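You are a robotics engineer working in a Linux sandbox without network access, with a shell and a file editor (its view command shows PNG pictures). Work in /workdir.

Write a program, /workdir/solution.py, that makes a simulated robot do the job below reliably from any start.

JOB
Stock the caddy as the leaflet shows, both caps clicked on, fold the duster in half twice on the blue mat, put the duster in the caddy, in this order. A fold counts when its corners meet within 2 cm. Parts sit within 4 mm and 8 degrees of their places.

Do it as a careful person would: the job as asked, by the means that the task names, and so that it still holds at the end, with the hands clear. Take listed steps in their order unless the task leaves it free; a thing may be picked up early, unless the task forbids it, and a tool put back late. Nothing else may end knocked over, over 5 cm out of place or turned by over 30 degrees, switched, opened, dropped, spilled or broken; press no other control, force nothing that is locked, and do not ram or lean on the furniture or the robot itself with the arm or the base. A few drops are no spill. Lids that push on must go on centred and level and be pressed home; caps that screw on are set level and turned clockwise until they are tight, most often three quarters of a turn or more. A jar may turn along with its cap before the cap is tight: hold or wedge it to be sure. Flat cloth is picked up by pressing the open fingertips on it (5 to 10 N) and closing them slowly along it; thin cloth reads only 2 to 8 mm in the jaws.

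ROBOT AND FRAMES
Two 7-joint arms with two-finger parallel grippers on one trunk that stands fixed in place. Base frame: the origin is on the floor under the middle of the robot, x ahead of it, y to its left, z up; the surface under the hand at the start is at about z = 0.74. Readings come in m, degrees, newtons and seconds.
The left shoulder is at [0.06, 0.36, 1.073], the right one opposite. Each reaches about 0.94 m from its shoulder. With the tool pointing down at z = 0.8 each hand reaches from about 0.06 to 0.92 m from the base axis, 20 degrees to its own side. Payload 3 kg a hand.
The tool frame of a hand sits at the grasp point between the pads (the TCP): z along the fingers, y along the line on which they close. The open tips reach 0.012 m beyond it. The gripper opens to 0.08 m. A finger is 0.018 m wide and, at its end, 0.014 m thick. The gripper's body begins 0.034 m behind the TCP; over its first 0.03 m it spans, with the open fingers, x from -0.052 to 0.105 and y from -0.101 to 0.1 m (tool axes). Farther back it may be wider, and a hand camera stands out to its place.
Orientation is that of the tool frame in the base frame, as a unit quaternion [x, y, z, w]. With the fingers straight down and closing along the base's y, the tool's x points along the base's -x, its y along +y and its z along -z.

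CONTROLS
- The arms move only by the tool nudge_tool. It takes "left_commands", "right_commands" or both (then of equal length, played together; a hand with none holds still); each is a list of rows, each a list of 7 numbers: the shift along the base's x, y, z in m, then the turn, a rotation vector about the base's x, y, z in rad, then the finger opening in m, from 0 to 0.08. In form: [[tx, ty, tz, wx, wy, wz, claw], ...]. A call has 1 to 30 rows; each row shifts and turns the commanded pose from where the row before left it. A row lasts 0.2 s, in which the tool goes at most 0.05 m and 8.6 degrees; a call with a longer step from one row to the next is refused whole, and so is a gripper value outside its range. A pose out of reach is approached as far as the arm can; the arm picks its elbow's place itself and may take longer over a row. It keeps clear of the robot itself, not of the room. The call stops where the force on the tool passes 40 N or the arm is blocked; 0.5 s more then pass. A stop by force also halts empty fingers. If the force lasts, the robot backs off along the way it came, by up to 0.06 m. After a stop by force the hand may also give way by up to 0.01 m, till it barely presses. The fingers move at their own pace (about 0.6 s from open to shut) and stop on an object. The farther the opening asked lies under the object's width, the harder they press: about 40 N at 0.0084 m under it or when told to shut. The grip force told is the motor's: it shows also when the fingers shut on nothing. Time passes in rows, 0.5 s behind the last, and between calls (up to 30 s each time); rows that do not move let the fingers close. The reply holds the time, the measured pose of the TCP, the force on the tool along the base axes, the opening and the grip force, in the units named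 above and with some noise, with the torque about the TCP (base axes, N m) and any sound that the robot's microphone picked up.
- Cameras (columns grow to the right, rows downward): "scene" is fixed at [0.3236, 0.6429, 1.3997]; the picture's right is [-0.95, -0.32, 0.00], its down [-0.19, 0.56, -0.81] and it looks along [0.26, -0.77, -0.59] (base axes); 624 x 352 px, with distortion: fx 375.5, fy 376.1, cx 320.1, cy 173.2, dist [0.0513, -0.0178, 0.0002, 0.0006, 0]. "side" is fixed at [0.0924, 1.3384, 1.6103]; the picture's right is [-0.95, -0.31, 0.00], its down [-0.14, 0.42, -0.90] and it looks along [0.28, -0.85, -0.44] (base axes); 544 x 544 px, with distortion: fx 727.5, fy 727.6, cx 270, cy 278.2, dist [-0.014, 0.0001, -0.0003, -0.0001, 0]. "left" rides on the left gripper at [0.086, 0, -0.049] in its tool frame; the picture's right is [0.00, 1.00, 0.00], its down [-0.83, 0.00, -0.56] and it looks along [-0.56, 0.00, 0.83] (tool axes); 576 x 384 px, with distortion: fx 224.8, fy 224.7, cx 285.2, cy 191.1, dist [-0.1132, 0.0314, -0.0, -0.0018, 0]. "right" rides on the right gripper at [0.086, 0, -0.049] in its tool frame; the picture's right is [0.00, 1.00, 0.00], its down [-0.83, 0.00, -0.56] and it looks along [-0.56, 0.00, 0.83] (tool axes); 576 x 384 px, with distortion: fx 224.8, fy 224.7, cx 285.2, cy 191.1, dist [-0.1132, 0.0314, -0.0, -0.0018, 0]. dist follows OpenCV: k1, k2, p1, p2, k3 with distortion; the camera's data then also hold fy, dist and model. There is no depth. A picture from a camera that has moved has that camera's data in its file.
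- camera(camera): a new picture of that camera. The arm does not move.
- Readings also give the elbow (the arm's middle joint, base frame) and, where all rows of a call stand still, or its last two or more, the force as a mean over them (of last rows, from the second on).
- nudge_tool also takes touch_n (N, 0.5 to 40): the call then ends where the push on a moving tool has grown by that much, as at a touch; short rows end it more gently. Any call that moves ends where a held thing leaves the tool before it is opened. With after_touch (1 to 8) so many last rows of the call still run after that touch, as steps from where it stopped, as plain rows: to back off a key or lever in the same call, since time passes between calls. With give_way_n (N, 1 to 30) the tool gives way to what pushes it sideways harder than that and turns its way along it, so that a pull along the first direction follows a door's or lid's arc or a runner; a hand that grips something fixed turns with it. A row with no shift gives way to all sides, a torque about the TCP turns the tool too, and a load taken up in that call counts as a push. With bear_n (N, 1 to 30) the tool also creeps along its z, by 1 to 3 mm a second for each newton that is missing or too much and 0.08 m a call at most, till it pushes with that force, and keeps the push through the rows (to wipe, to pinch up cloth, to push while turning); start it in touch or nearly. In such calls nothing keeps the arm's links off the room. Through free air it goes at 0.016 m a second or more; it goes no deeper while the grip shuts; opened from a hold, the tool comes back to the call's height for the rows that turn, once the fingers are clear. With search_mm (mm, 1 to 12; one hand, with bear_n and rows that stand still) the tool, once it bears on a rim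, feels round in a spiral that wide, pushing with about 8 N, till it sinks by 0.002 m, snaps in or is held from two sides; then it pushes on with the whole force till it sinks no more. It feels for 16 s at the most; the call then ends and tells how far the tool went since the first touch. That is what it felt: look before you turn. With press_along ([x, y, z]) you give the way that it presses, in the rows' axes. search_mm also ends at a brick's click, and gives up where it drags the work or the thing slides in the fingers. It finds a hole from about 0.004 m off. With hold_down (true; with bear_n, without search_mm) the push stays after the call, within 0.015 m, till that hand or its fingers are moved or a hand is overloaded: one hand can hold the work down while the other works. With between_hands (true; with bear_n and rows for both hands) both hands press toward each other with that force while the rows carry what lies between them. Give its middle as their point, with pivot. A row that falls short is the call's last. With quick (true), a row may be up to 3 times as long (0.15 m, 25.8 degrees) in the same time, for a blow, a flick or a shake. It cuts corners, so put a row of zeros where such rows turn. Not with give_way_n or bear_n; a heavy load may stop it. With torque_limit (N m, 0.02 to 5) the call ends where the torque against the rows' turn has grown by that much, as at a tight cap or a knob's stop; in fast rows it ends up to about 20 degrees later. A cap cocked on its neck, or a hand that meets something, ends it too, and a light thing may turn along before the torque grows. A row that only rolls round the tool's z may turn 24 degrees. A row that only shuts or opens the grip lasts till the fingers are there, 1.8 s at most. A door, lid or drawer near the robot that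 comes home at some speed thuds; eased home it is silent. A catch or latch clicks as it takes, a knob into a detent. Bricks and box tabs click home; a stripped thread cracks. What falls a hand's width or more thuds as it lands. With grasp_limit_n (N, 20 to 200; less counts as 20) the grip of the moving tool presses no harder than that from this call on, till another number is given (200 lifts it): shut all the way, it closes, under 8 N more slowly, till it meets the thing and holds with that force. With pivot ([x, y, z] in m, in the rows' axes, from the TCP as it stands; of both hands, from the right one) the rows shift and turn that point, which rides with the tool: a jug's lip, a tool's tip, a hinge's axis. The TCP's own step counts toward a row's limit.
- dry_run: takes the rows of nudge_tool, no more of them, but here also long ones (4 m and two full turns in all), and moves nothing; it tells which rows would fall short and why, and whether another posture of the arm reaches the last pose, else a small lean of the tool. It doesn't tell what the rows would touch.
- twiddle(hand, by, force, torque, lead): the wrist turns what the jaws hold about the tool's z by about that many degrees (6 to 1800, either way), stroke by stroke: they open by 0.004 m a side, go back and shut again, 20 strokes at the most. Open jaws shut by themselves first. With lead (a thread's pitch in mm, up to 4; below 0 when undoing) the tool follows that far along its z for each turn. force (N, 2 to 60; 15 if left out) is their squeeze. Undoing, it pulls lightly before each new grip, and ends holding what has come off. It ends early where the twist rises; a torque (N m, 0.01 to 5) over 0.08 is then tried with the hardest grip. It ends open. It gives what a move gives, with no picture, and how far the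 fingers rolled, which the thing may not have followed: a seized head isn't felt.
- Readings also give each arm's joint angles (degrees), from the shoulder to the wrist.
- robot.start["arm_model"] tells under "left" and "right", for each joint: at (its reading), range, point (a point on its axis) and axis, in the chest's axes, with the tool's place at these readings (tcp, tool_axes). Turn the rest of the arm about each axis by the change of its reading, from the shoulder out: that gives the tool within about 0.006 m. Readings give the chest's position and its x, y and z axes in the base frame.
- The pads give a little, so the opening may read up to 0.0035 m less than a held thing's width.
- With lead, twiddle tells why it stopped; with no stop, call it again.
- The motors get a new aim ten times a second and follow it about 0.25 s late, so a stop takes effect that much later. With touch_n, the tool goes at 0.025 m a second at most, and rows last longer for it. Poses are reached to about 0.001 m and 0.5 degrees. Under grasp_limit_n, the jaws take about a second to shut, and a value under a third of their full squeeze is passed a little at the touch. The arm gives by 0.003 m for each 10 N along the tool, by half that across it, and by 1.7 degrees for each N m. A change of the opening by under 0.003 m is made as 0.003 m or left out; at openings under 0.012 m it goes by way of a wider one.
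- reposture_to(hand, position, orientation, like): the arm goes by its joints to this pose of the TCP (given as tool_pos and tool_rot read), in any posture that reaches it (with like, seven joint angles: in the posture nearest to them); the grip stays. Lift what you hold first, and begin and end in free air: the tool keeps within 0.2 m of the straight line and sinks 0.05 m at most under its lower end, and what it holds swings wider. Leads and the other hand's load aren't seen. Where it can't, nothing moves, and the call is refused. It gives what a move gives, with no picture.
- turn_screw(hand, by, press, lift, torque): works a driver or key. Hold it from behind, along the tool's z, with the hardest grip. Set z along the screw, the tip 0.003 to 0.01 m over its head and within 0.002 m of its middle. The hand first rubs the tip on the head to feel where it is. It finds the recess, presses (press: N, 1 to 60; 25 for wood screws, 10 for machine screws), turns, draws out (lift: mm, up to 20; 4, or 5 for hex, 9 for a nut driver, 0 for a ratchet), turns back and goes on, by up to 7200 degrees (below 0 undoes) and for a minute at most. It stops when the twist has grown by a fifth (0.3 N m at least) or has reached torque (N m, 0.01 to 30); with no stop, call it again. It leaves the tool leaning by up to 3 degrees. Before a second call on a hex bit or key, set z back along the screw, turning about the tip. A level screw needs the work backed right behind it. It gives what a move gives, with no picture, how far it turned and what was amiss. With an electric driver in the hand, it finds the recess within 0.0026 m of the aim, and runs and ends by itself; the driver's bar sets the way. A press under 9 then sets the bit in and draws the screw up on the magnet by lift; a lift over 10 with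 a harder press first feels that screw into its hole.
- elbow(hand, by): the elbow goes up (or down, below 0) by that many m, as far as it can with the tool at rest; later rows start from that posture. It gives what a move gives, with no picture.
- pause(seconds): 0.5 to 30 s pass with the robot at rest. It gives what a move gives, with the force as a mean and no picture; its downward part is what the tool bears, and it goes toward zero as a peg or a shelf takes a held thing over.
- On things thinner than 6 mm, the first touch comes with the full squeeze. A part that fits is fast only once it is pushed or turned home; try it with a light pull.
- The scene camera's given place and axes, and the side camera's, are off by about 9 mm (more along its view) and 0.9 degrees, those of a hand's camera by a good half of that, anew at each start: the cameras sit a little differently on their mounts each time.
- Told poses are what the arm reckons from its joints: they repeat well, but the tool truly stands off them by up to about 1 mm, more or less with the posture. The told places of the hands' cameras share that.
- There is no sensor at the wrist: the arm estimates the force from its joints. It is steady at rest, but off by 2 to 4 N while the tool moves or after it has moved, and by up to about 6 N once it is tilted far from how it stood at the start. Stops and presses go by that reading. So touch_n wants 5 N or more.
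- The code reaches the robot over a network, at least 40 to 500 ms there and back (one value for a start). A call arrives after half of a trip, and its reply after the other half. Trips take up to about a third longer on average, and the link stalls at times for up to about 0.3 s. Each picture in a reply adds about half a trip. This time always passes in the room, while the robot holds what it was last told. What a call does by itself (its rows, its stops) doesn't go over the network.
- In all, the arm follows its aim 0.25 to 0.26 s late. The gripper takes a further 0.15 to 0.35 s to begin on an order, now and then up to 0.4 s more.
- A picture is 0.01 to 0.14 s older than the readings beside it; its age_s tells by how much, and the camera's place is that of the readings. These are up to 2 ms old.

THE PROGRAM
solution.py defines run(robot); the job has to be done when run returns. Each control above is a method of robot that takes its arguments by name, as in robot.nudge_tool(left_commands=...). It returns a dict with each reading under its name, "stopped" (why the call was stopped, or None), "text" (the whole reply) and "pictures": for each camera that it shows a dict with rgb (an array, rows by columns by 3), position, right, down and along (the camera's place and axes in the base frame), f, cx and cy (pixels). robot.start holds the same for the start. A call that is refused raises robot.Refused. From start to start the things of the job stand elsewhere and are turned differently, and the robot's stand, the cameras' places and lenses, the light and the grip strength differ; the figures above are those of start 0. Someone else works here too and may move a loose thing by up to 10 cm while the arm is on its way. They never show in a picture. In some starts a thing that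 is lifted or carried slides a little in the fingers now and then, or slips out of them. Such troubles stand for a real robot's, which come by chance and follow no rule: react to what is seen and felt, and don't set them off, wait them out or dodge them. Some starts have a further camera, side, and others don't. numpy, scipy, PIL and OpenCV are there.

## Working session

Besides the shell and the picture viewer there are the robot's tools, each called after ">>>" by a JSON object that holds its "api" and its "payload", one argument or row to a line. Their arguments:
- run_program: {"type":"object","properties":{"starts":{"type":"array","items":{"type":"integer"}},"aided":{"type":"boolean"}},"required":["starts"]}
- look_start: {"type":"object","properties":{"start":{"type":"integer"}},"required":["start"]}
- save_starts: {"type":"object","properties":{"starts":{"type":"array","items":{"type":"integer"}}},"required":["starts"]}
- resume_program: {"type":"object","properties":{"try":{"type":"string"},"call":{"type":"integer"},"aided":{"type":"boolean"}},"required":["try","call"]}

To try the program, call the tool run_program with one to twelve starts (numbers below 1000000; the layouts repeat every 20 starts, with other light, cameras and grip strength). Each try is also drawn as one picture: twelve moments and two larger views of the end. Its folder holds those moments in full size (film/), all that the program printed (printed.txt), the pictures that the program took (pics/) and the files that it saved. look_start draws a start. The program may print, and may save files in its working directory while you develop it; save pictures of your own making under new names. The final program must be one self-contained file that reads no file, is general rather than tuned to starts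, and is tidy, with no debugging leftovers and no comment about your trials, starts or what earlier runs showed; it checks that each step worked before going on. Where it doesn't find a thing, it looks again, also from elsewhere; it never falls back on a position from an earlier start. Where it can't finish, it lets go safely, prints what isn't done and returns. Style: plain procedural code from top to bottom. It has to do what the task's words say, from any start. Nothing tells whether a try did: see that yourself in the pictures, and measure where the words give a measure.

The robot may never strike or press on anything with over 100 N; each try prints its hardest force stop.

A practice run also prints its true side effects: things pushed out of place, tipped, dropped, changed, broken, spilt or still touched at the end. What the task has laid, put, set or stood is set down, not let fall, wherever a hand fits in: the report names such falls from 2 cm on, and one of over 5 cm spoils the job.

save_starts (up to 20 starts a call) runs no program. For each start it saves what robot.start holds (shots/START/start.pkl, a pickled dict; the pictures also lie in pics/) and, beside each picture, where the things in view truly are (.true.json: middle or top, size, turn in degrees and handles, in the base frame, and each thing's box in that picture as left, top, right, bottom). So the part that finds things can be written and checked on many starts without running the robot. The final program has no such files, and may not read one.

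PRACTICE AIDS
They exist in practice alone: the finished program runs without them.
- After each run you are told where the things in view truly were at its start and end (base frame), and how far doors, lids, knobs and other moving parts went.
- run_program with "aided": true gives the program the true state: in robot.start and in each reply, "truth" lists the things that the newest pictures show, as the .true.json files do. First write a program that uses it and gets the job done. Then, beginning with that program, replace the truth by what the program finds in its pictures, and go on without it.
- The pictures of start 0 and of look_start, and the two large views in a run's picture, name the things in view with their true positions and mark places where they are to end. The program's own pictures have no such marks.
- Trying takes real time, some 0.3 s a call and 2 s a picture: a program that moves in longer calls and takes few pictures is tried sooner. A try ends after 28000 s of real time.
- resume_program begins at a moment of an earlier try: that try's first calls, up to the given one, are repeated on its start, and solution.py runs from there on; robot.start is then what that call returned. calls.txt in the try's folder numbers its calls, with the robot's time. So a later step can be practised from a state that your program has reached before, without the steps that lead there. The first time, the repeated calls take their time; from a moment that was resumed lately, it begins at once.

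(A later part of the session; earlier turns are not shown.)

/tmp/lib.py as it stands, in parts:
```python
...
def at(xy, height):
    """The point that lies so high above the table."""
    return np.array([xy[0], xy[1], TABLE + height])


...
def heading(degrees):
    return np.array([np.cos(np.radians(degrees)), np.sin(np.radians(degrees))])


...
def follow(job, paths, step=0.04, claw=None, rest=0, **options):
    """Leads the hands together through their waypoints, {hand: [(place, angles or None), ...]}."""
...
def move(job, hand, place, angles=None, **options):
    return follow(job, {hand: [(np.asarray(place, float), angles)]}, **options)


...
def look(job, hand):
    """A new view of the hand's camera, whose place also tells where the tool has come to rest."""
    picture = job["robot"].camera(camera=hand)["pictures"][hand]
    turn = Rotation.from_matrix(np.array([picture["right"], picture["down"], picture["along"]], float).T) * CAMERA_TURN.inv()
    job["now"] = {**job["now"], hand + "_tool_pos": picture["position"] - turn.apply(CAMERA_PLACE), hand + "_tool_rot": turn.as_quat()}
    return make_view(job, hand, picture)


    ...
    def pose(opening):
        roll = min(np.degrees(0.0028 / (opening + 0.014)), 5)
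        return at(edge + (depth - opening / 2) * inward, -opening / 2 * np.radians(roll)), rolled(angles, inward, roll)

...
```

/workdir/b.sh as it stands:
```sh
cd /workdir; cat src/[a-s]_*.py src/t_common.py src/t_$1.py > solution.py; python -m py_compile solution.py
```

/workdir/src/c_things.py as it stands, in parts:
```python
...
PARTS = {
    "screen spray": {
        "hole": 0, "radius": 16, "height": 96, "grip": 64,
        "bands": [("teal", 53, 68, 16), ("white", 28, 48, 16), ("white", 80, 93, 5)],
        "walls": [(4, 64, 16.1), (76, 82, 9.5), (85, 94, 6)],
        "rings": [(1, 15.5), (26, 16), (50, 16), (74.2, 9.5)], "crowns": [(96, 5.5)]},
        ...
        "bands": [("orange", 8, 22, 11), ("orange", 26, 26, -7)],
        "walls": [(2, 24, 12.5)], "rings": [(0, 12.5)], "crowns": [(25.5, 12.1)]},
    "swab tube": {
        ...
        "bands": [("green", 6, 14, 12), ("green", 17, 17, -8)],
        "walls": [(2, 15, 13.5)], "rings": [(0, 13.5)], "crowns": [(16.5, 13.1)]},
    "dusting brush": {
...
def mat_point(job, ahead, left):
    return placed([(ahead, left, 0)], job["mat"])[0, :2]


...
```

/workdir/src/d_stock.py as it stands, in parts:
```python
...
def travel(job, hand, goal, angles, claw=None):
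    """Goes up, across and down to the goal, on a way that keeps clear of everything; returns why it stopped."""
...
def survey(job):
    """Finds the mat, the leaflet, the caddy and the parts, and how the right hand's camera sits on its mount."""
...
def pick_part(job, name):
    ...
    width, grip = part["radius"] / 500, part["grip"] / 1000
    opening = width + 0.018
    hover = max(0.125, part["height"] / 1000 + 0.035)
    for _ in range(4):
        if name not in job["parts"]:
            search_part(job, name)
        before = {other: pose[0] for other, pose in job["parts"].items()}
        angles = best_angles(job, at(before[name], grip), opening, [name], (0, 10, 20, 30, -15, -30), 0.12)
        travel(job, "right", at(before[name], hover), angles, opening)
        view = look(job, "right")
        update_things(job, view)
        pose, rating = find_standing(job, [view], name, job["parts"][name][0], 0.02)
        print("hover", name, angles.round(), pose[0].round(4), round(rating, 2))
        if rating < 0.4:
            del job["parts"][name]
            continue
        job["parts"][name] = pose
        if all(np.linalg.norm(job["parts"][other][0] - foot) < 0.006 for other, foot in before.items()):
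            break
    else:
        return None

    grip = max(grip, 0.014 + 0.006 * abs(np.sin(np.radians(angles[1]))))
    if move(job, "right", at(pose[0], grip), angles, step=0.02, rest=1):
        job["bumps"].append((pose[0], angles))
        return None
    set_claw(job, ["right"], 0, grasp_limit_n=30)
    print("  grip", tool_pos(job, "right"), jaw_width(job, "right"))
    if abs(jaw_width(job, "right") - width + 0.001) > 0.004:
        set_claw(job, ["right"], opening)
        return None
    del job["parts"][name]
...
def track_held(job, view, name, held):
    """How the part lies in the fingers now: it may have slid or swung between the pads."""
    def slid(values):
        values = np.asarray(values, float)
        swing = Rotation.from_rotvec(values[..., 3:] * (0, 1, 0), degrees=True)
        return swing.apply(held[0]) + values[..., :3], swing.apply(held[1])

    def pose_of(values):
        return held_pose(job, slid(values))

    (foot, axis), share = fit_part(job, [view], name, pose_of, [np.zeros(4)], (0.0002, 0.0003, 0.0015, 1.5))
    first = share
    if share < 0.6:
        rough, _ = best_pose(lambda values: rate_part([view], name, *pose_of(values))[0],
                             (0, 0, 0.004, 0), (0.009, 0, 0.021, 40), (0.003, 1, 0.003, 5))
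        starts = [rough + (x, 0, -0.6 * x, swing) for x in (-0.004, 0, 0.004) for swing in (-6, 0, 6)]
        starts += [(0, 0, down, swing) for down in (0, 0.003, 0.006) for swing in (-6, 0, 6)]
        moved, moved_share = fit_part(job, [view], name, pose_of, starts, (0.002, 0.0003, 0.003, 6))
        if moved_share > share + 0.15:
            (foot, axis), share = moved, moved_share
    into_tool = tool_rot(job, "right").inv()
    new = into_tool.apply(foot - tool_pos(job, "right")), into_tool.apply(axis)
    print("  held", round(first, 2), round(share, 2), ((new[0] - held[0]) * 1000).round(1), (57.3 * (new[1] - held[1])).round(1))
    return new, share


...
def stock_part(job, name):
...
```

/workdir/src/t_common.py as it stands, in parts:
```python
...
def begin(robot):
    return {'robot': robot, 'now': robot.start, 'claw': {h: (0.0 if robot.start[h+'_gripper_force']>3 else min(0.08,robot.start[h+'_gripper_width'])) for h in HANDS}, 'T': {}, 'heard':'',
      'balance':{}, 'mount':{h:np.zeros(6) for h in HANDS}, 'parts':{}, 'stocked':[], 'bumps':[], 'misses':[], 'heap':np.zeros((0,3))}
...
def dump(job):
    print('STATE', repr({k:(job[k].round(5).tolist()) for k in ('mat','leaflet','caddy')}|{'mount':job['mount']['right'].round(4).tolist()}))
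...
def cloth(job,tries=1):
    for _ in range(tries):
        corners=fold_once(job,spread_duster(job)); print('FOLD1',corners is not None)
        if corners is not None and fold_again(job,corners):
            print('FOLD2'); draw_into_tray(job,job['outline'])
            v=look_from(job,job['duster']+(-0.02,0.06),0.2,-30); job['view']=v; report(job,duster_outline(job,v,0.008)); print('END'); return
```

View /workdir/v/a.png

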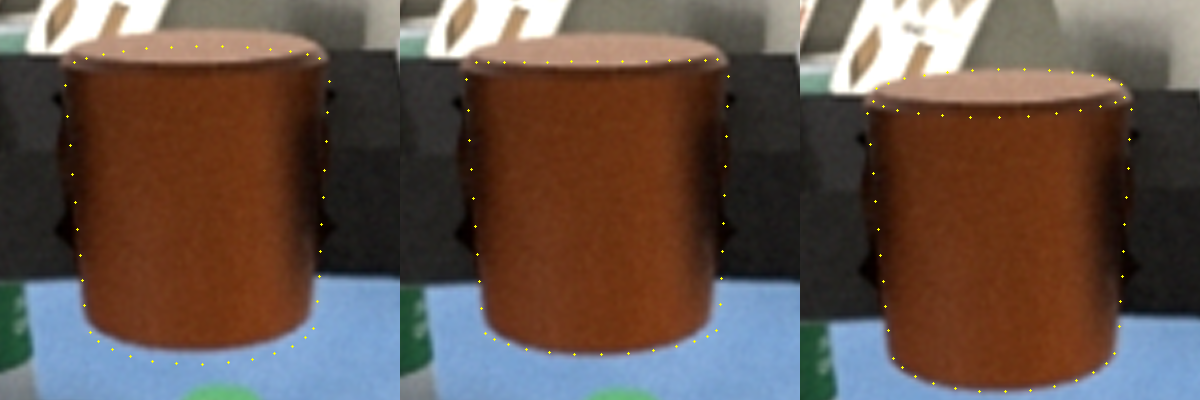

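```bash
cd /workdir && python - <<'EOF'
s=open('src/c_things.py').read()
s=s.replace('"rings": [(0, 12.5)], "crowns": [(25.5, 12.1)]','"rings": [(0, 12.5), (25.8, 11.8)], "crowns": [(25.5, 12.1)]')
s=s.replace('"rings": [(0, 13.5)], "crowns": [(16.5, 13.1)]','"rings": [(0, 13.5), (16.8, 12.8)], "crowns": [(16.5, 13.1)]')
open('src/c_things.py','w').write(s)
s=open('src/d_stock.py').read()
s=s.replace("    if share < 0.6:\n        rough, _ = best_pose","    if share < 0.8:\n        rough, _ = best_pose")
s=s.replace("(0.0002, 0.0003, 0.0015, 1.5))","(0.0005, 0.0003, 0.0015, 0.3))")
s=s.replace("if moved_share > share + 0.15:","if moved_share > share + 0.12:")
s=s.replace('''        travel(job, "right", at(before[name], hover), angles, opening)
        view = look(job, "right")
''','''        side = heading(angles[0] + 90)
        side = 0.05 * side * np.sign(side @ (mat_point(job, 0.15, 0.35) - before[name][:2])) * (angles[1] < -10)
        travel(job, "right", at(before[name][:2] + side, hover), angles, opening)
        view = look(job, "right")
''')
s=s.replace('''    if move(job, "right", at(pose[0], grip), angles, step=0.02, rest=1):''','''    if follow(job, {"right": [(at(pose[0], hover), angles), (at(pose[0], grip), angles)]}, step=0.02, rest=1):''')
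open('src/d_stock.py','w').write(s)
EOF
cat > src/t_all.py <<'EOF'

def run(robot):
    job = begin(robot)
    try:
        survey(job)
        for name in PARTS:
            stock_part(job, name)
        dump(job); print('STOCKED', job['now']['clock'])
        cloth(job)
    except RuntimeError as e: print('FAILED', e)
    print(' '*2500)
EOF
sh b.sh all
```

```text
(no output)
```

>>> {"api": "run_program", "payload": {
  "starts": [42,27,31,58,46,48,55,50],
  "aided": true
}}

```text
start 42: the program ran to its end; ended at 147 s after 77 calls; force stops 4, the hardest at 52 N; side effects: ck caddy is still touched; ck cap is still touched; picture: runs/029_start42/film.png
truly, at the start (base frame, m): screen spray middle [0.645, -0.112, 0.788], turned -2.0 degrees; swab tube middle [0.859, -0.442, 0.775], turned -165.0 degrees; dusting brush middle [0.79, -0.149, 0.777], turned -145.0 degrees; key cleaner middle [0.836, -0.268, 0.78], turned -106.0 degrees; spray cap middle [0.564, -0.124, 0.753], turned -67.0 degrees; tube cap middle [0.682, -0.165, 0.748], turned -146.0 degrees; duster middle [0.65, 0.013, 0.765], its own corners [[0.609, 0.004, 0.741], [0.631, -0.064, 0.741], [0.585, -0.053, 0.741], [0.716, 0.047, 0.741]], 18% lying open; blue mat top [0.847, -0.158, 0.74], turned -90.0 degrees; caddy top [0.631, -0.347, 0.744], turned -130.0 degrees; postal box lid flap middle [0.702, 0.3, 0.741], turned to 0.0 degrees (shut 90.0, open 0.0); postal box right lid wing middle [0.59, 0.394, 0.741], turned to 0.0 degrees (shut 90.0, open 0.0); postal box lid middle [0.702, 0.397, 0.741], turned to 0.0 degrees (shut 90.0, open 0.0); keyboard middle [0.39, -0.708, 1.044], turned 180.0 degrees; postal box left lid wing middle [0.814, 0.394, 0.741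], turned to 0.0 degrees (shut 90.0, open 0.0); caddy middle [0.655, -0.368, 0.752], turned -130.0 degrees
truly, at the end (base frame, m): screen spray middle [0.709, -0.351, 0.77], turned 22.0 degrees; swab tube middle [0.859, -0.442, 0.775], turned -165.0 degrees; dusting brush middle [0.79, -0.149, 0.777], turned -145.0 degrees; key cleaner middle [0.836, -0.268, 0.78], turned -106.0 degrees; spray cap middle [0.699, -0.315, 0.759], turned 65.0 degrees; tube cap middle [0.682, -0.165, 0.748], turned -146.0 degrees; duster middle [0.65, 0.013, 0.765], its own corners [[0.609, 0.004, 0.741], [0.631, -0.064, 0.741], [0.585, -0.053, 0.741], [0.716, 0.047, 0.741]], 18% lying open; blue mat top [0.847, -0.158, 0.74], turned -90.0 degrees; caddy top [0.631, -0.347, 0.744], turned -130.0 degrees; caddy middle [0.655, -0.368, 0.752], turned -130.0 degrees; caddy leaflet middle [1.004, -0.067, 0.873], turned -100.0 degrees; postal box right lid wing middle [0.59, 0.394, 0.741], turned to 0.0 degrees (shut 90.0, open 0.0); postal box right back ear middle [0.58, 0.5, 0.741], turned to 0.0 degrees (shut 90.0, open 0.0)
truly, parts that move: postal box lid flap turns from 90 (shut) to 0 (open) degrees: 0 at the start, 0 to 0 on the way, 0 at the end; postal box right lid wing turns from 90 (shut) to 0 (open) degrees: 0 at the start, 0 to 0 on the way, 0 at the end; postal box lid turns from 90 (shut) to 0 (open) degrees: 0 at the start, 0 to 0 on the way, 0 at the end; postal box left lid wing turns from 90 (shut) to 0 (open) degrees: 0 at the start, 0 to 0 on the way, 0 at the end; postal box right back ear turns from 90 (shut) to 0 (open) degrees: 0 at the start, 0 to 0 on the way, 0 at the end

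start 27: the program ran to its end; ended at 586 s after 251 calls; force stops 0; side effects: none; picture: runs/029_start27/film.png
truly, at the start (base frame, m): screen spray middle [0.763, -0.359, 0.788], turned -55.0 degrees; swab tube middle [0.66, -0.232, 0.775], turned 79.0 degrees; dusting brush middle [0.809, -0.509, 0.777], turned 51.0 degrees; key cleaner middle [0.811, -0.426, 0.78], turned -109.0 degrees; spray cap middle [0.602, -0.262, 0.753], turned -36.0 degrees; tube cap middle [0.724, -0.271, 0.748], turned -45.0 degrees; duster middle [0.55, -0.064, 0.759], its own corners [[0.517, -0.094, 0.741], [0.597, -0.125, 0.741], [0.531, -0.134, 0.785], [0.576, 0.036, 0.741]], 18% lying open; blue mat top [0.747, -0.258, 0.74], turned -90.0 degrees; caddy top [0.542, -0.486, 0.744], turned -90.0 degrees; caddy middle [0.574, -0.486, 0.752], turned -90.0 degrees; postal box lid flap middle [0.602, 0.2, 0.741], turned to 0.0 degrees (shut 90.0, open 0.0); keyboard middle [0.29, -0.808, 1.044], turned -180.0 degrees; postal box lid middle [0.602, 0.297, 0.741], turned to 0.0 degrees (shut 90.0, open 0.0); postal box right lid wing middle [0.49, 0.294, 0.741], turned to 0.0 degrees (shut 90.0, open 0.0)
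truly, at the end (base frame, m): screen spray middle [0.667, -0.419, 0.792], turned -61.0 degrees; swab tube middle [0.667, -0.47, 0.779], turned 54.0 degrees; dusting brush middle [0.667, -0.515, 0.781], turned 70.0 degrees; key cleaner middle [0.666, -0.558, 0.784], turned 148.0 degrees; spray cap middle [0.667, -0.419, 0.831], turned -44.0 degrees; tube cap middle [0.667, -0.47, 0.815], turned -32.0 degrees; duster middle [0.534, -0.484, 0.748], its own corners [[0.465, -0.425, 0.749], [0.471, -0.415, 0.745], [0.481, -0.404, 0.748], [0.48, -0.411, 0.745]], 27% lying open; blue mat top [0.747, -0.258, 0.74], turned -90.0 degrees; caddy top [0.542, -0.485, 0.744], turned -90.0 degrees; caddy middle [0.574, -0.485, 0.752], turned -90.0 degrees; postal box right back ear middle [0.48, 0.4, 0.741], turned to 0.0 degrees (shut 90.0, open 0.0); postal box right lid wing middle [0.49, 0.294, 0.741], turned to 0.0 degrees (shut 90.0, open 0.0); postal box right side middle [0.48, 0.507, 0.741], turned to 0.0 degrees (shut 90.0, open 0.0); postal box back wall middle [0.602, 0.399, 0.741], turned to -0.0 degrees (shut 90.0, open 0.0); postal box lid middle [0.602, 0.297, 0.741], turned to 0.0 degrees (shut 90.0, open 0.0); postal box middle [0.602, 0.507, 0.741], turned -180.0 degrees
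truly, parts that move: postal box lid flap turns from 90 (shut) to 0 (open) degrees: 0 at the start, 0 to 0 on the way, 0 at the end; postal box lid turns from 90 (shut) to 0 (open) degrees: 0 at the start, 0 to 0 on the way, 0 at the end; postal box right lid wing turns from 90 (shut) to 0 (open) degrees: 0 at the start, 0 to 0 on the way, 0 at the end; postal box right back ear turns from 90 (shut) to 0 (open) degrees: 0 at the start, 0 to 0 on the way, 0 at the end; postal box right side turns from 90 (shut) to 0 (open) degrees: 0 at the start, 0 to 0 on the way, 0 at the end; postal box back wall turns from 90 (shut) to 0 (open) degrees: -0 at the start, -0 to -0 on the way, -0 at the end; postal box right front ear turns from 90 (shut) to 0 (open) degrees: -0 at the start, -0 to -0 on the way, -0 at the end; postal box left lid wing turns from 90 (shut) to 0 (open) degrees: 0 at the start, 0 to 0 on the way, 0 at the end

start 31: the program ran to its end; ended at 516 s after 221 calls; force stops 1, the hardest at 40 N; side effects: none; picture: runs/029_start31/film.png
truly, at the start (base frame, m): screen spray middle [0.737, -0.382, 0.788], turned 149.0 degrees; swab tube middle [0.5, -0.222, 0.775], turned 146.0 degrees; dusting brush middle [0.561, -0.242, 0.777], turned -60.0 degrees; key cleaner middle [0.438, -0.23, 0.78], turned -52.0 degrees; spray cap middle [0.357, -0.205, 0.753], turned 171.0 degrees; tube cap middle [0.45, -0.145, 0.748], turned 136.0 degrees; duster middle [0.385, -0.012, 0.762], its own corners [[0.339, -0.019, 0.741], [0.392, -0.098, 0.741], [0.33, -0.057, 0.783], [0.477, 0.069, 0.743]], 19% lying open; blue mat top [0.547, -0.157, 0.74], turned -90.0 degrees; caddy top [0.342, -0.386, 0.744], turned -90.0 degrees;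 caddy middle [0.374, -0.386, 0.752], turned -90.0 degrees; postal box lid flap middle [0.402, 0.3, 0.741], turned to 0.0 degrees (shut 90.0, open 0.0); caddy leaflet middle [0.746, -0.123, 0.873], turned -90.0 degrees; keyboard middle [0.09, -0.708, 1.044], turned -180.0 degrees
truly, at the end (base frame, m): screen spray middle [0.467, -0.32, 0.792], turned 148.0 degrees; swab tube middle [0.466, -0.37, 0.779], turned 155.0 degrees; dusting brush middle [0.466, -0.417, 0.781], turned 173.0 degrees; key cleaner middle [0.467, -0.457, 0.784], turned -69.0 degrees; spray cap middle [0.467, -0.32, 0.831], turned 171.0 degrees; tube cap middle [0.466, -0.37, 0.815], turned 89.0 degrees; duster middle [0.343, 0.001, 0.744], its own corners [[0.277, -0.13, 0.744], [0.29, 0.144, 0.743], [0.345, 0.126, 0.745], [0.308, -0.13, 0.766]], 46% lying open; blue mat top [0.547, -0.157, 0.74], turned -90.0 degrees; caddy top [0.342, -0.385, 0.744], turned -90.0 degrees; postal box lid middle [0.402, 0.397, 0.741], turned to 0.0 degrees (shut 90.0, open 0.0); postal box left lid wing middle [0.514, 0.394, 0.741], turned to 0.0 degrees (shut 90.0, open 0.0); postal box back wall middle [0.402, 0.499, 0.741], turned to -0.0 degrees (shut 90.0, open 0.0); postal box left back ear middle [0.524, 0.5, 0.741], turned to 0.0 degrees (shut 90.0, open 0.0); postal box lid flap middle [0.402, 0.3, 0.741], turned to 0.0 degrees (shut 90.0, open 0.0); postal box right lid wing middle [0.29, 0.394, 0.741], turned to 0.0 degrees (shut 90.0, open 0.0); postal box right back ear middle [0.28, 0.5, 0.741], turned to 0.0 degrees (shut 90.0, open 0.0)
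truly, parts that move: postal box lid flap turns from 90 (shut) to 0 (open) degrees: 0 at the start, 0 to 0 on the way, 0 at the end; postal box lid turns from 90 (shut) to 0 (open) degrees: 0 at the start, 0 to 0 on the way, 0 at the end; postal box left lid wing turns from 90 (shut) to 0 (open) degrees: 0 at the start, 0 to 0 on the way, 0 at the end; postal box right lid wing turns from 90 (shut) to 0 (open) degrees: 0 at the start, 0 to 0 on the way, 0 at the end; postal box back wall turns from 90 (shut) to 0 (open) degrees: -0 at the start, -0 to -0 on the way, -0 at the end; postal box left back ear turns from 90 (shut) to 0 (open) degrees: 0 at the start, 0 to 0 on the way, 0 at the end; postal box left side turns from 90 (shut) to 0 (open) degrees: 0 at the start, 0 to 0 on the way, 0 at the end; postal box right back ear turns from 90 (shut) to 0 (open) degrees: 0 at the start, 0 to 0 on the way, 0 at the end

start 58: the program ran to its end; ended at 404 s after 187 calls; force stops 0; side effects: none; picture: runs/029_start58/film.png
truly, at the start (base frame, m): screen spray middle [0.743, -0.264, 0.788], turned -170.0 degrees; swab tube middle [0.763, -0.448, 0.775], turned -108.0 degrees; dusting brush middle [0.591, -0.168, 0.777], turned -122.0 degrees; key cleaner middle [0.696, -0.283, 0.78], turned -97.0 degrees; spray cap middle [0.721, -0.21, 0.753], turned 160.0 degrees; tube cap middle [0.647, -0.293, 0.748], turned 89.0 degrees; duster middle [0.587, -0.079, 0.761], its own corners [[0.547, -0.099, 0.741], [0.617, -0.145, 0.741], [0.564, -0.131, 0.805], [0.614, 0.044, 0.742]], 21% lying open; blue mat top [0.697, -0.207, 0.74], turned -90.0 degrees; caddy top [0.506, -0.36, 0.744], turned 178.0 degrees; caddy middle [0.505, -0.392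, 0.752], turned 178.0 degrees; postal box lid flap middle [0.552, 0.25, 0.741], turned to 0.0 degrees (shut 90.0, open 0.0); caddy leaflet middle [0.89, -0.178, 0.873], turned -90.0 degrees
truly, at the end (base frame, m): screen spray middle [0.568, -0.486, 0.792], turned -169.0 degrees; swab tube middle [0.517, -0.485, 0.779], turned -109.0 degrees; dusting brush middle [0.471, -0.482, 0.781], turned 141.0 degrees; key cleaner middle [0.429, -0.481, 0.784], turned -62.0 degrees; spray cap middle [0.568, -0.486, 0.831], turned 164.0 degrees; tube cap middle [0.517, -0.485, 0.815], turned 45.0 degrees; duster middle [0.468, -0.004, 0.743], its own corners [[0.375, 0.101, 0.744], [0.42, -0.143, 0.75], [0.416, -0.144, 0.742], [0.392, 0.133, 0.744]], 51% lying open; blue mat top [0.697, -0.207, 0.74], turned -90.0 degrees; caddy top [0.506, -0.36, 0.744], turned 178.0 degrees; postal box right lid wing middle [0.44, 0.344, 0.741], turned to 0.0 degrees (shut 90.0, open 0.0); postal box right back ear middle [0.43, 0.45, 0.741], turned to 0.0 degrees (shut 90.0, open 0.0); postal box lid middle [0.552, 0.347, 0.741], turned to 0.0 degrees (shut 90.0, open 0.0); postal box back wall middle [0.552, 0.449, 0.741], turned to -0.0 degrees (shut 90.0, open 0.0); postal box lid flap middle [0.552, 0.25, 0.741], turned to 0.0 degrees (shut 90.0, open 0.0); postal box right side middle [0.43, 0.557, 0.741], turned to 0.0 degrees (shut 90.0, open 0.0); postal box middle [0.552, 0.557, 0.741], turned -180.0 degrees
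truly, parts that move: postal box lid flap turns from 90 (shut) to 0 (open) degrees: 0 at the start, 0 to 0 on the way, 0 at the end; postal box right lid wing turns from 90 (shut) to 0 (open) degrees: 0 at the start, 0 to 0 on the way, 0 at the end; postal box right back ear turns from 90 (shut) to 0 (open) degrees: 0 at the start, 0 to 0 on the way, 0 at the end; postal box lid turns from 90 (shut) to 0 (open) degrees: 0 at the start, 0 to 0 on the way, 0 at the end; postal box back wall turns from 90 (shut) to 0 (open) degrees: -0 at the start, -0 to -0 on the way, -0 at the end; postal box right side turns from 90 (shut) to 0 (open) degrees: 0 at the start, 0 to 0 on the way, 0 at the end; tool box lid turns from 0 (shut) to 105 (open) degrees: -0 at the start, -0 to -0 on the way, -0 at the end; postal box left lid wing turns from 90 (shut) to 0 (open) degrees: 0 at the start, 0 to 0 on the way, 0 at the end

start 46: the program ran to its end; ended at 415 s after 193 calls; force stops 0; side effects: none; picture: runs/029_start46/film.png
truly, at the start (base frame, m): screen spray middle [0.63, -0.144, 0.788], turned 158.0 degrees; swab tube middle [0.754, -0.235, 0.775], turned -166.0 degrees; dusting brush middle [0.777, -0.17, 0.777], turned -19.0 degrees; key cleaner middle [0.8, -0.255, 0.78], turned -94.0 degrees; spray cap middle [0.517, -0.117, 0.753], turned -142.0 degrees; tube cap middle [0.531, -0.169, 0.748], turned -62.0 degrees; duster middle [0.715, -0.009, 0.764], its own corners [[0.678, -0.031, 0.741], [0.734, -0.084, 0.741], [0.723, -0.106, 0.768], [0.758, 0.078, 0.741]], 20% lying open; blue mat top [0.797, -0.157, 0.74], turned -90.0 degrees; caddy top [0.592, -0.386, 0.744], turned -90.0 degrees; postal box lid flap middle [0.652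, 0.3, 0.741], turned to 0.0 degrees (shut 90.0, open 0.0); caddy middle [0.624, -0.386, 0.752], turned -90.0 degrees; postal box lid middle [0.652, 0.397, 0.741], turned to 0.0 degrees (shut 90.0, open 0.0); keyboard middle [0.34, -0.708, 1.044], turned -180.0 degrees; postal box left lid wing middle [0.764, 0.394, 0.741], turned to 0.0 degrees (shut 90.0, open 0.0); postal box right lid wing middle [0.54, 0.394, 0.741], turned to 0.0 degrees (shut 90.0, open 0.0); postal box back wall middle [0.652, 0.499, 0.741], turned to -0.0 degrees (shut 90.0, open 0.0)
truly, at the end (base frame, m): screen spray middle [0.717, -0.318, 0.792], turned 154.0 degrees; swab tube middle [0.717, -0.37, 0.779], turned -109.0 degrees; dusting brush middle [0.717, -0.417, 0.781], turned -8.0 degrees; key cleaner middle [0.716, -0.457, 0.784], turned -28.0 degrees; spray cap middle [0.717, -0.318, 0.831], turned -146.0 degrees; tube cap middle [0.717, -0.37, 0.815], turned -69.0 degrees; duster middle [0.554, 0.007, 0.744], its own corners [[0.468, -0.112, 0.742], [0.477, -0.11, 0.753], [0.482, 0.122, 0.746], [0.52, 0.152, 0.754]], 50% lying open; blue mat top [0.797, -0.157, 0.74], turned -90.0 degrees; caddy top [0.592, -0.385, 0.744], turned -90.0 degrees; postal box right lid wing middle [0.54, 0.394, 0.741], turned to 0.0 degrees (shut 90.0, open 0.0); postal box right back ear middle [0.53, 0.5, 0.741], turned to 0.0 degrees (shut 90.0, open 0.0); postal box right side middle [0.53, 0.607, 0.741], turned to 0.0 degrees (shut 90.0, open 0.0); postal box lid middle [0.652, 0.397, 0.741], turned to 0.0 degrees (shut 90.0, open 0.0); postal box back wall middle [0.652, 0.499, 0.741], turned to -0.0 degrees (shut 90.0, open 0.0); postal box lid flap middle [0.652, 0.3, 0.741], turned to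 0.0 degrees (shut 90.0, open 0.0); postal box middle [0.652, 0.607, 0.741], turned -180.0 degrees
truly, parts that move: postal box lid flap turns from 90 (shut) to 0 (open) degrees: 0 at the start, 0 to 0 on the way, 0 at the end; postal box lid turns from 90 (shut) to 0 (open) degrees: 0 at the start, 0 to 0 on the way, 0 at the end; postal box left lid wing turns from 90 (shut) to 0 (open) degrees: 0 at the start, 0 to 0 on the way, 0 at the end; postal box right lid wing turns from 90 (shut) to 0 (open) degrees: 0 at the start, 0 to 0 on the way, 0 at the end; postal box back wall turns from 90 (shut) to 0 (open) degrees: -0 at the start, -0 to -0 on the way, -0 at the end; postal box right back ear turns from 90 (shut) to 0 (open) degrees: 0 at the start, 0 to 0 on the way, 0 at the end; postal box right side turns from 90 (shut) to 0 (open) degrees: 0 at the start, 0 to 0 on the way, 0 at the end; postal box left back ear turns from 90 (shut) to 0 (open) degrees: 0 at the start, 0 to 0 on the way, 0 at the end

start 48: the program ran to its end; ended at 861 s after 334 calls; force stops 0; side effects: none; picture: runs/029_start48/film.png
truly, at the start (base frame, m): screen spray middle [0.484, -0.179, 0.788], turned 106.0 degrees; swab tube middle [0.786, -0.459, 0.775], turned -138.0 degrees; dusting brush middle [0.734, -0.191, 0.777], turned 115.0 degrees; key cleaner middle [0.781, -0.252, 0.78], turned -81.0 degrees; spray cap middle [0.508, -0.259, 0.753], turned -116.0 degrees; tube cap middle [0.581, -0.21, 0.748], turned -85.0 degrees; duster middle [0.533, -0.033, 0.758], its own corners [[0.505, -0.061, 0.741], [0.575, -0.081, 0.741], [0.521, -0.103, 0.778], [0.525, 0.072, 0.743]], 19% lying open; blue mat top [0.747, -0.207, 0.74],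 turned -90.0 degrees; caddy top [0.542, -0.436, 0.744], turned -90.0 degrees; postal box lid flap middle [0.602, 0.25, 0.741], turned to 0.0 degrees (shut 90.0, open 0.0); keyboard middle [0.29, -0.758, 1.044], turned -180.0 degrees; caddy middle [0.574, -0.436, 0.752], turned -90.0 degrees; postal box right lid wing middle [0.49, 0.344, 0.741], turned to 0.0 degrees (shut 90.0, open 0.0); postal box lid middle [0.602, 0.347, 0.741], turned to 0.0 degrees (shut 90.0, open 0.0)
truly, at the end (base frame, m): screen spray middle [0.667, -0.369, 0.792], turned 96.0 degrees; swab tube middle [0.668, -0.42, 0.779], turned -136.0 degrees; dusting brush middle [0.666, -0.466, 0.781], turned -148.0 degrees; key cleaner middle [0.665, -0.508, 0.784], turned -170.0 degrees; spray cap middle [0.667, -0.369, 0.831], turned -116.0 degrees; tube cap middle [0.668, -0.42, 0.815], turned -76.0 degrees; duster middle [0.537, -0.437, 0.749], its own corners [[0.463, -0.375, 0.754], [0.472, -0.384, 0.754], [0.468, -0.383, 0.747], [0.466, -0.375, 0.752]], 26% lying open; blue mat top [0.747, -0.207, 0.74], turned -90.0 degrees; caddy top [0.542, -0.435, 0.744], turned -90.0 degrees; caddy middle [0.574, -0.435, 0.752], turned -90.0 degrees; postal box right lid wing middle [0.49, 0.344, 0.741], turned to 0.0 degrees (shut 90.0, open 0.0); postal box right back ear middle [0.48, 0.45, 0.741], turned to 0.0 degrees (shut 90.0, open 0.0); postal box lid middle [0.602, 0.347, 0.741], turned to 0.0 degrees (shut 90.0, open 0.0); postal box back wall middle [0.602, 0.449, 0.741], turned to -0.0 degrees (shut 90.0, open 0.0); postal box right side middle [0.48, 0.557, 0.741], turned to 0.0 degrees (shut 90.0, open 0.0); postal box lid flap middle [0.602, 0.25, 0.741], turned to 0.0 degrees (shut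 90.0, open 0.0)
truly, parts that move: postal box lid flap turns from 90 (shut) to 0 (open) degrees: 0 at the start, 0 to 0 on the way, 0 at the end; postal box right lid wing turns from 90 (shut) to 0 (open) degrees: 0 at the start, 0 to 0 on the way, 0 at the end; postal box lid turns from 90 (shut) to 0 (open) degrees: 0 at the start, 0 to 0 on the way, 0 at the end; postal box right back ear turns from 90 (shut) to 0 (open) degrees: 0 at the start, 0 to 0 on the way, 0 at the end; postal box back wall turns from 90 (shut) to 0 (open) degrees: -0 at the start, -0 to -0 on the way, -0 at the end; postal box right side turns from 90 (shut) to 0 (open) degrees: 0 at the start, 0 to 0 on the way, 0 at the end; postal box left lid wing turns from 90 (shut) to 0 (open) degrees: 0 at the start, 0 to 0 on the way, 0 at the end; postal box left back ear turns from 90 (shut) to 0 (open) degrees: 0 at the start, 0 to 0 on the way, 0 at the end

start 55: the program ran to its end; ended at 395 s after 224 calls; force stops 0; side effects: none; picture: runs/029_start55/film.png
truly, at the start (base frame, m): screen spray middle [0.571, -0.144, 0.788], turned -168.0 degrees; swab tube middle [0.734, -0.421, 0.775], turned -102.0 degrees; dusting brush middle [0.667, -0.448, 0.777], turned 36.0 degrees; key cleaner middle [0.526, -0.206, 0.78], turned -101.0 degrees; spray cap middle [0.642, -0.253, 0.753], turned -15.0 degrees; tube cap middle [0.537, -0.251, 0.748], turned -104.0 degrees; duster middle [0.479, 0.048, 0.76], its own corners [[0.435, 0.04, 0.741], [0.498, -0.027, 0.741], [0.445, -0.025, 0.77], [0.533, 0.139, 0.742]], 19% lying open; blue mat top [0.647, -0.157, 0.74], turned -90.0 degrees; caddy top [0.442, -0.386, 0.744], turned -90.0 degrees; caddy leaflet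 middle [0.83, -0.136, 0.873], turned -91.0 degrees; caddy middle [0.474, -0.386, 0.752], turned -90.0 degrees; keyboard middle [0.19, -0.708, 1.044], turned -180.0 degrees; postal box lid flap middle [0.502, 0.3, 0.741], turned to 0.0 degrees (shut 90.0, open 0.0)
truly, at the end (base frame, m): screen spray middle [0.567, -0.319, 0.792], turned -171.0 degrees; swab tube middle [0.567, -0.37, 0.779], turned -55.0 degrees; dusting brush middle [0.567, -0.416, 0.781], turned 37.0 degrees; key cleaner middle [0.566, -0.458, 0.784], turned -100.0 degrees; spray cap middle [0.567, -0.319, 0.831], turned -11.0 degrees; tube cap middle [0.567, -0.37, 0.815], turned 7.0 degrees; duster middle [0.479, 0.048, 0.76], its own corners [[0.435, 0.04, 0.741], [0.498, -0.027, 0.741], [0.445, -0.025, 0.77], [0.533, 0.139, 0.742]], 19% lying open; blue mat top [0.647, -0.157, 0.74], turned -90.0 degrees; caddy top [0.442, -0.385, 0.744], turned -90.0 degrees; caddy middle [0.474, -0.385, 0.752], turned -90.0 degrees; postal box right lid wing middle [0.39, 0.394, 0.741], turned to 0.0 degrees (shut 90.0, open 0.0); postal box lid flap middle [0.502, 0.3, 0.741], turned to 0.0 degrees (shut 90.0, open 0.0); postal box lid middle [0.502, 0.397, 0.741], turned to 0.0 degrees (shut 90.0, open 0.0); caddy leaflet middle [0.83, -0.136, 0.873], turned -91.0 degrees; postal box right back ear middle [0.38, 0.5, 0.741], turned to 0.0 degrees (shut 90.0, open 0.0); postal box back wall middle [0.502, 0.499, 0.741], turned to -0.0 degrees (shut 90.0, open 0.0)
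truly, parts that move: postal box lid flap turns from 90 (shut) to 0 (open) degrees: 0 at the start, 0 to 0 on the way, 0 at the end; postal box right lid wing turns from 90 (shut) to 0 (open) degrees: 0 at the start, 0 to 0 on the way, 0 at the end; postal box lid turns from 90 (shut) to 0 (open) degrees: 0 at the start, 0 to 0 on the way, 0 at the end; postal box left lid wing turns from 90 (shut) to 0 (open) degrees: 0 at the start, 0 to 0 on the way, 0 at the end; postal box right back ear turns from 90 (shut) to 0 (open) degrees: 0 at the start, 0 to 0 on the way, 0 at the end; postal box back wall turns from 90 (shut) to 0 (open) degrees: -0 at the start, -0 to -0 on the way, -0 at the end

start 50: the program ran to its end; ended at 686 s after 309 calls; force stops 0; side effects: none; picture: runs/029_start50/film.png
truly, at the start (base frame, m): screen spray middle [0.81, -0.245, 0.788], turned 131.0 degrees; swab tube middle [0.861, -0.35, 0.775], turned -165.0 degrees; dusting brush middle [0.53, -0.099, 0.777], turned -66.0 degrees; key cleaner middle [0.77, -0.356, 0.78], turned -123.0 degrees; spray cap middle [0.778, -0.184, 0.753], turned -50.0 degrees; tube cap middle [0.596, -0.17, 0.748], turned 161.0 degrees; duster middle [0.604, -0.04, 0.76], its own corners [[0.568, -0.051, 0.741], [0.624, -0.114, 0.741], [0.566, -0.116, 0.792], [0.665, 0.081, 0.742]], 25% lying open; blue mat top [0.797, -0.157, 0.74], turned -90.0 degrees; caddy top [0.632, -0.313, 0.744], turned 173.0 degrees; caddy middle [0.629, -0.345, 0.752], turned 173.0 degrees; keyboard middle [0.34, -0.708, 1.044], turned -180.0 degrees; postal box lid flap middle [0.652, 0.3, 0.741], turned to 0.0 degrees (shut 90.0, open 0.0); postal box right lid wing middle [0.54, 0.394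, 0.741], turned to 0.0 degrees (shut 90.0, open 0.0)
truly, at the end (base frame, m): screen spray middle [0.684, -0.444, 0.792], turned 117.0 degrees; swab tube middle [0.634, -0.438, 0.779], turned 161.0 degrees; dusting brush middle [0.588, -0.432, 0.781], turned -58.0 degrees; key cleaner middle [0.547, -0.428, 0.784], turned -124.0 degrees; spray cap middle [0.684, -0.444, 0.831], turned -49.0 degrees; tube cap middle [0.634, -0.438, 0.815], turned 29.0 degrees; duster middle [0.563, 0.026, 0.744], its own corners [[0.502, 0.157, 0.748], [0.499, -0.118, 0.743], [0.519, -0.101, 0.75], [0.557, 0.166, 0.748]], 46% lying open; blue mat top [0.797, -0.157, 0.74], turned -90.0 degrees; caddy top [0.632, -0.313, 0.744], turned 173.0 degrees; postal box right lid wing middle [0.54, 0.394, 0.741], turned to 0.0 degrees (shut 90.0, open 0.0); postal box right back ear middle [0.53, 0.5, 0.741], turned to 0.0 degrees (shut 90.0, open 0.0); postal box right side middle [0.53, 0.607, 0.741], turned to 0.0 degrees (shut 90.0, open 0.0); postal box lid middle [0.652, 0.397, 0.741], turned to 0.0 degrees (shut 90.0, open 0.0); postal box back wall middle [0.652, 0.499, 0.741], turned to -0.0 degrees (shut 90.0, open 0.0); postal box lid flap middle [0.652, 0.3, 0.741], turned to 0.0 degrees (shut 90.0, open 0.0); postal box middle [0.652, 0.607, 0.741], turned -180.0 degrees
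truly, parts that move: postal box lid flap turns from 90 (shut) to 0 (open) degrees: 0 at the start, 0 to 0 on the way, 0 at the end; postal box right lid wing turns from 90 (shut) to 0 (open) degrees: 0 at the start, 0 to 0 on the way, 0 at the end; postal box right back ear turns from 90 (shut) to 0 (open) degrees: 0 at the start, 0 to 0 on the way, 0 at the end; tool box lid turns from 0 (shut) to 105 (open) degrees: -0 at the start, -0 to -0 on the way, -0 at the end; postal box right side turns from 90 (shut) to 0 (open) degrees: 0 at the start, 0 to 0 on the way, 0 at the end; postal box lid turns from 90 (shut) to 0 (open) degrees: 0 at the start, 0 to 0 on the way, 0 at the end; postal box back wall turns from 90 (shut) to 0 (open) degrees: -0 at the start, -0 to -0 on the way, -0 at the end; postal box left lid wing turns from 90 (shut) to 0 (open) degrees: 0 at the start, 0 to 0 on the way, 0 at the end
```

```bash
cd /workdir
for s in 31 58 46 50; do echo == $s; grep -v '^ *$' runs/029_start$s/printed.txt | sed -n '/^STOCKED/,$p' | grep -v '^ pairs\|^ grip\|stretched' | tail -n 7 | cut -c1-200; done; cat sm.py; python sm.py 200 8 runs/029_start{31,58,46,50}
```

```text
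== 31
SEE 5 417.2 0.97 0.753 (278 -111 6) (280 150 2) (554 151 4) (530 -116 4) Q [[279 -117] [549 -116] [555 151] [280 153]] [270. 268. 274. 271.] []
  spread? [270. 268. 274. 271.] [-0. -2. -1. -1.] [ 6. 10.  5.  8.]
  pinched 439.6 [0.0022, 0.0]
  pinched 449.9 [0.0022, 0.0022]
SEE 6 477.3 0.47 0.757 (292 -121 5) (289 147 3) (363 155 10) (335 -108 9) Q [[291 -120] [409 -126] [426 155] [292 151]] [118. 282. 134. 271.] [74, 44]
SEE 7 515.8 0.46 0.766 (277 -130 4) (290 144 3) (345 126 5) (308 -130 26) Q [[278 -136] [399 -135] [413 139] [292 144]] [122. 274. 120. 280.] [57, 30]
FOLD1 False
== 58
SEE 3 317.4 0.98 0.746 (670 146 3) (688 -123 1) (413 -139 2) (397 132 5) Q [[419 -138] [691 -123] [674 148] [402 130]] [272. 271. 272. 269.] []
  spread? [272. 271. 272. 269.] [3. 4. 3. 3.] [ 1.  5.  5. -1.]
  spread? [272. 271. 272. 269.] [3. 4. 3. 3.] [ 1.  5.  5. -1.]
  pinched 338.5 [0.0019, 0.0015]
SEE 4 365.4 0.51 0.769 (476 124 5) (472 -111 5) (418 -139 2) (399 133 5) Q [[423 -137] [560 -134] [536 144] [404 132]] [137. 279. 133. 269.] [60, 77]
SEE 5 403.6 0.51 0.762 (375 101 4) (420 -143 10) (416 -144 2) (392 133 4) Q [[429 -139] [561 -131] [517 144] [375 130]] [132. 278. 143. 275.] [4, 36]
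FOLD1 False
== 46
  spread? [262. 266. 272. 258.] [-6. -8. -5. -6.] [ 1. 10.  5.  9.]
SEE 4 328.7 0.93 0.754 (486 -113 3) (742 -132 9) (782 134 1) (517 152 13) Q [[483 -104] [744 -130] [783 133] [512 154]] [262. 266. 272. 260.] []
  spread? [262. 266. 272. 260.] [-6. -9. -4. -6.] [2. 1. 6. 2.]
  pinched 350.9 [0.0018, 0.0025]
SEE 5 376.7 0.5 0.758 (477 -109 1) (524 -106 16) (606 148 7) (520 153 13) Q [[481 -106] [612 -128] [654 149] [515 156]] [133. 281. 139. 265.] [47, 86]
SEE 6 414.8 0.5 0.768 (468 -112 2) (477 -110 13) (482 122 6) (520 152 14) Q [[483 -112] [612 -136] [632 141] [489 156]] [131. 278. 144. 268.] [9, 48]
FOLD1 False
== 50
  spread? [266. 272. 267. 270.] [-4. -3. -3. -3.] [ 1.  5.  5. -0.]
STOP 615.6 stopped in row 4 (right hand): the held thing left the tool; the commanded pose is now the measured one
  pinched 615.6 [0.0026, 0.0]
  pinched 624.0 [0.0026, 0.0026]
SEE 9 649.6 0.48 0.756 (508 153 7) (499 -117 7) (553 -109 14) (564 160 7) Q [[502 -118] [619 -124] [647 152] [511 164]] [117. 277. 136. 283.] [54, 56]
SEE 10 686.0 0.46 0.763 (502 157 8) (499 -118 3) (519 -101 10) (557 166 8) Q [[499 -122] [607 -110] [647 155] [507 167]] [109. 268. 141. 289.] [26, 55]
FOLD1 False
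import sys,glob,cv2,numpy as np
rows=[]; k=int(sys.argv[1]); n=int(sys.argv[2])
for d in sys.argv[3:]:
    ims=[cv2.resize(cv2.imread(f),(k,k),interpolation=cv2.INTER_AREA) for f in sorted(glob.glob(d+'/see*.png'))]
    if not ims: continue
    for i,im in enumerate(ims): cv2.putText(im,(d.split('start')[-1]+' ' if i==0 else '')+str(i+1),(2,12),0,.45,(255,255,255))
    while len(ims)%n: ims.append(ims[0]*0)
    rows+=[np.hstack(ims[i:i+n]) for i in range(0,len(ims),n)]
cv2.imwrite('v/a.png',np.vstack(rows))
```

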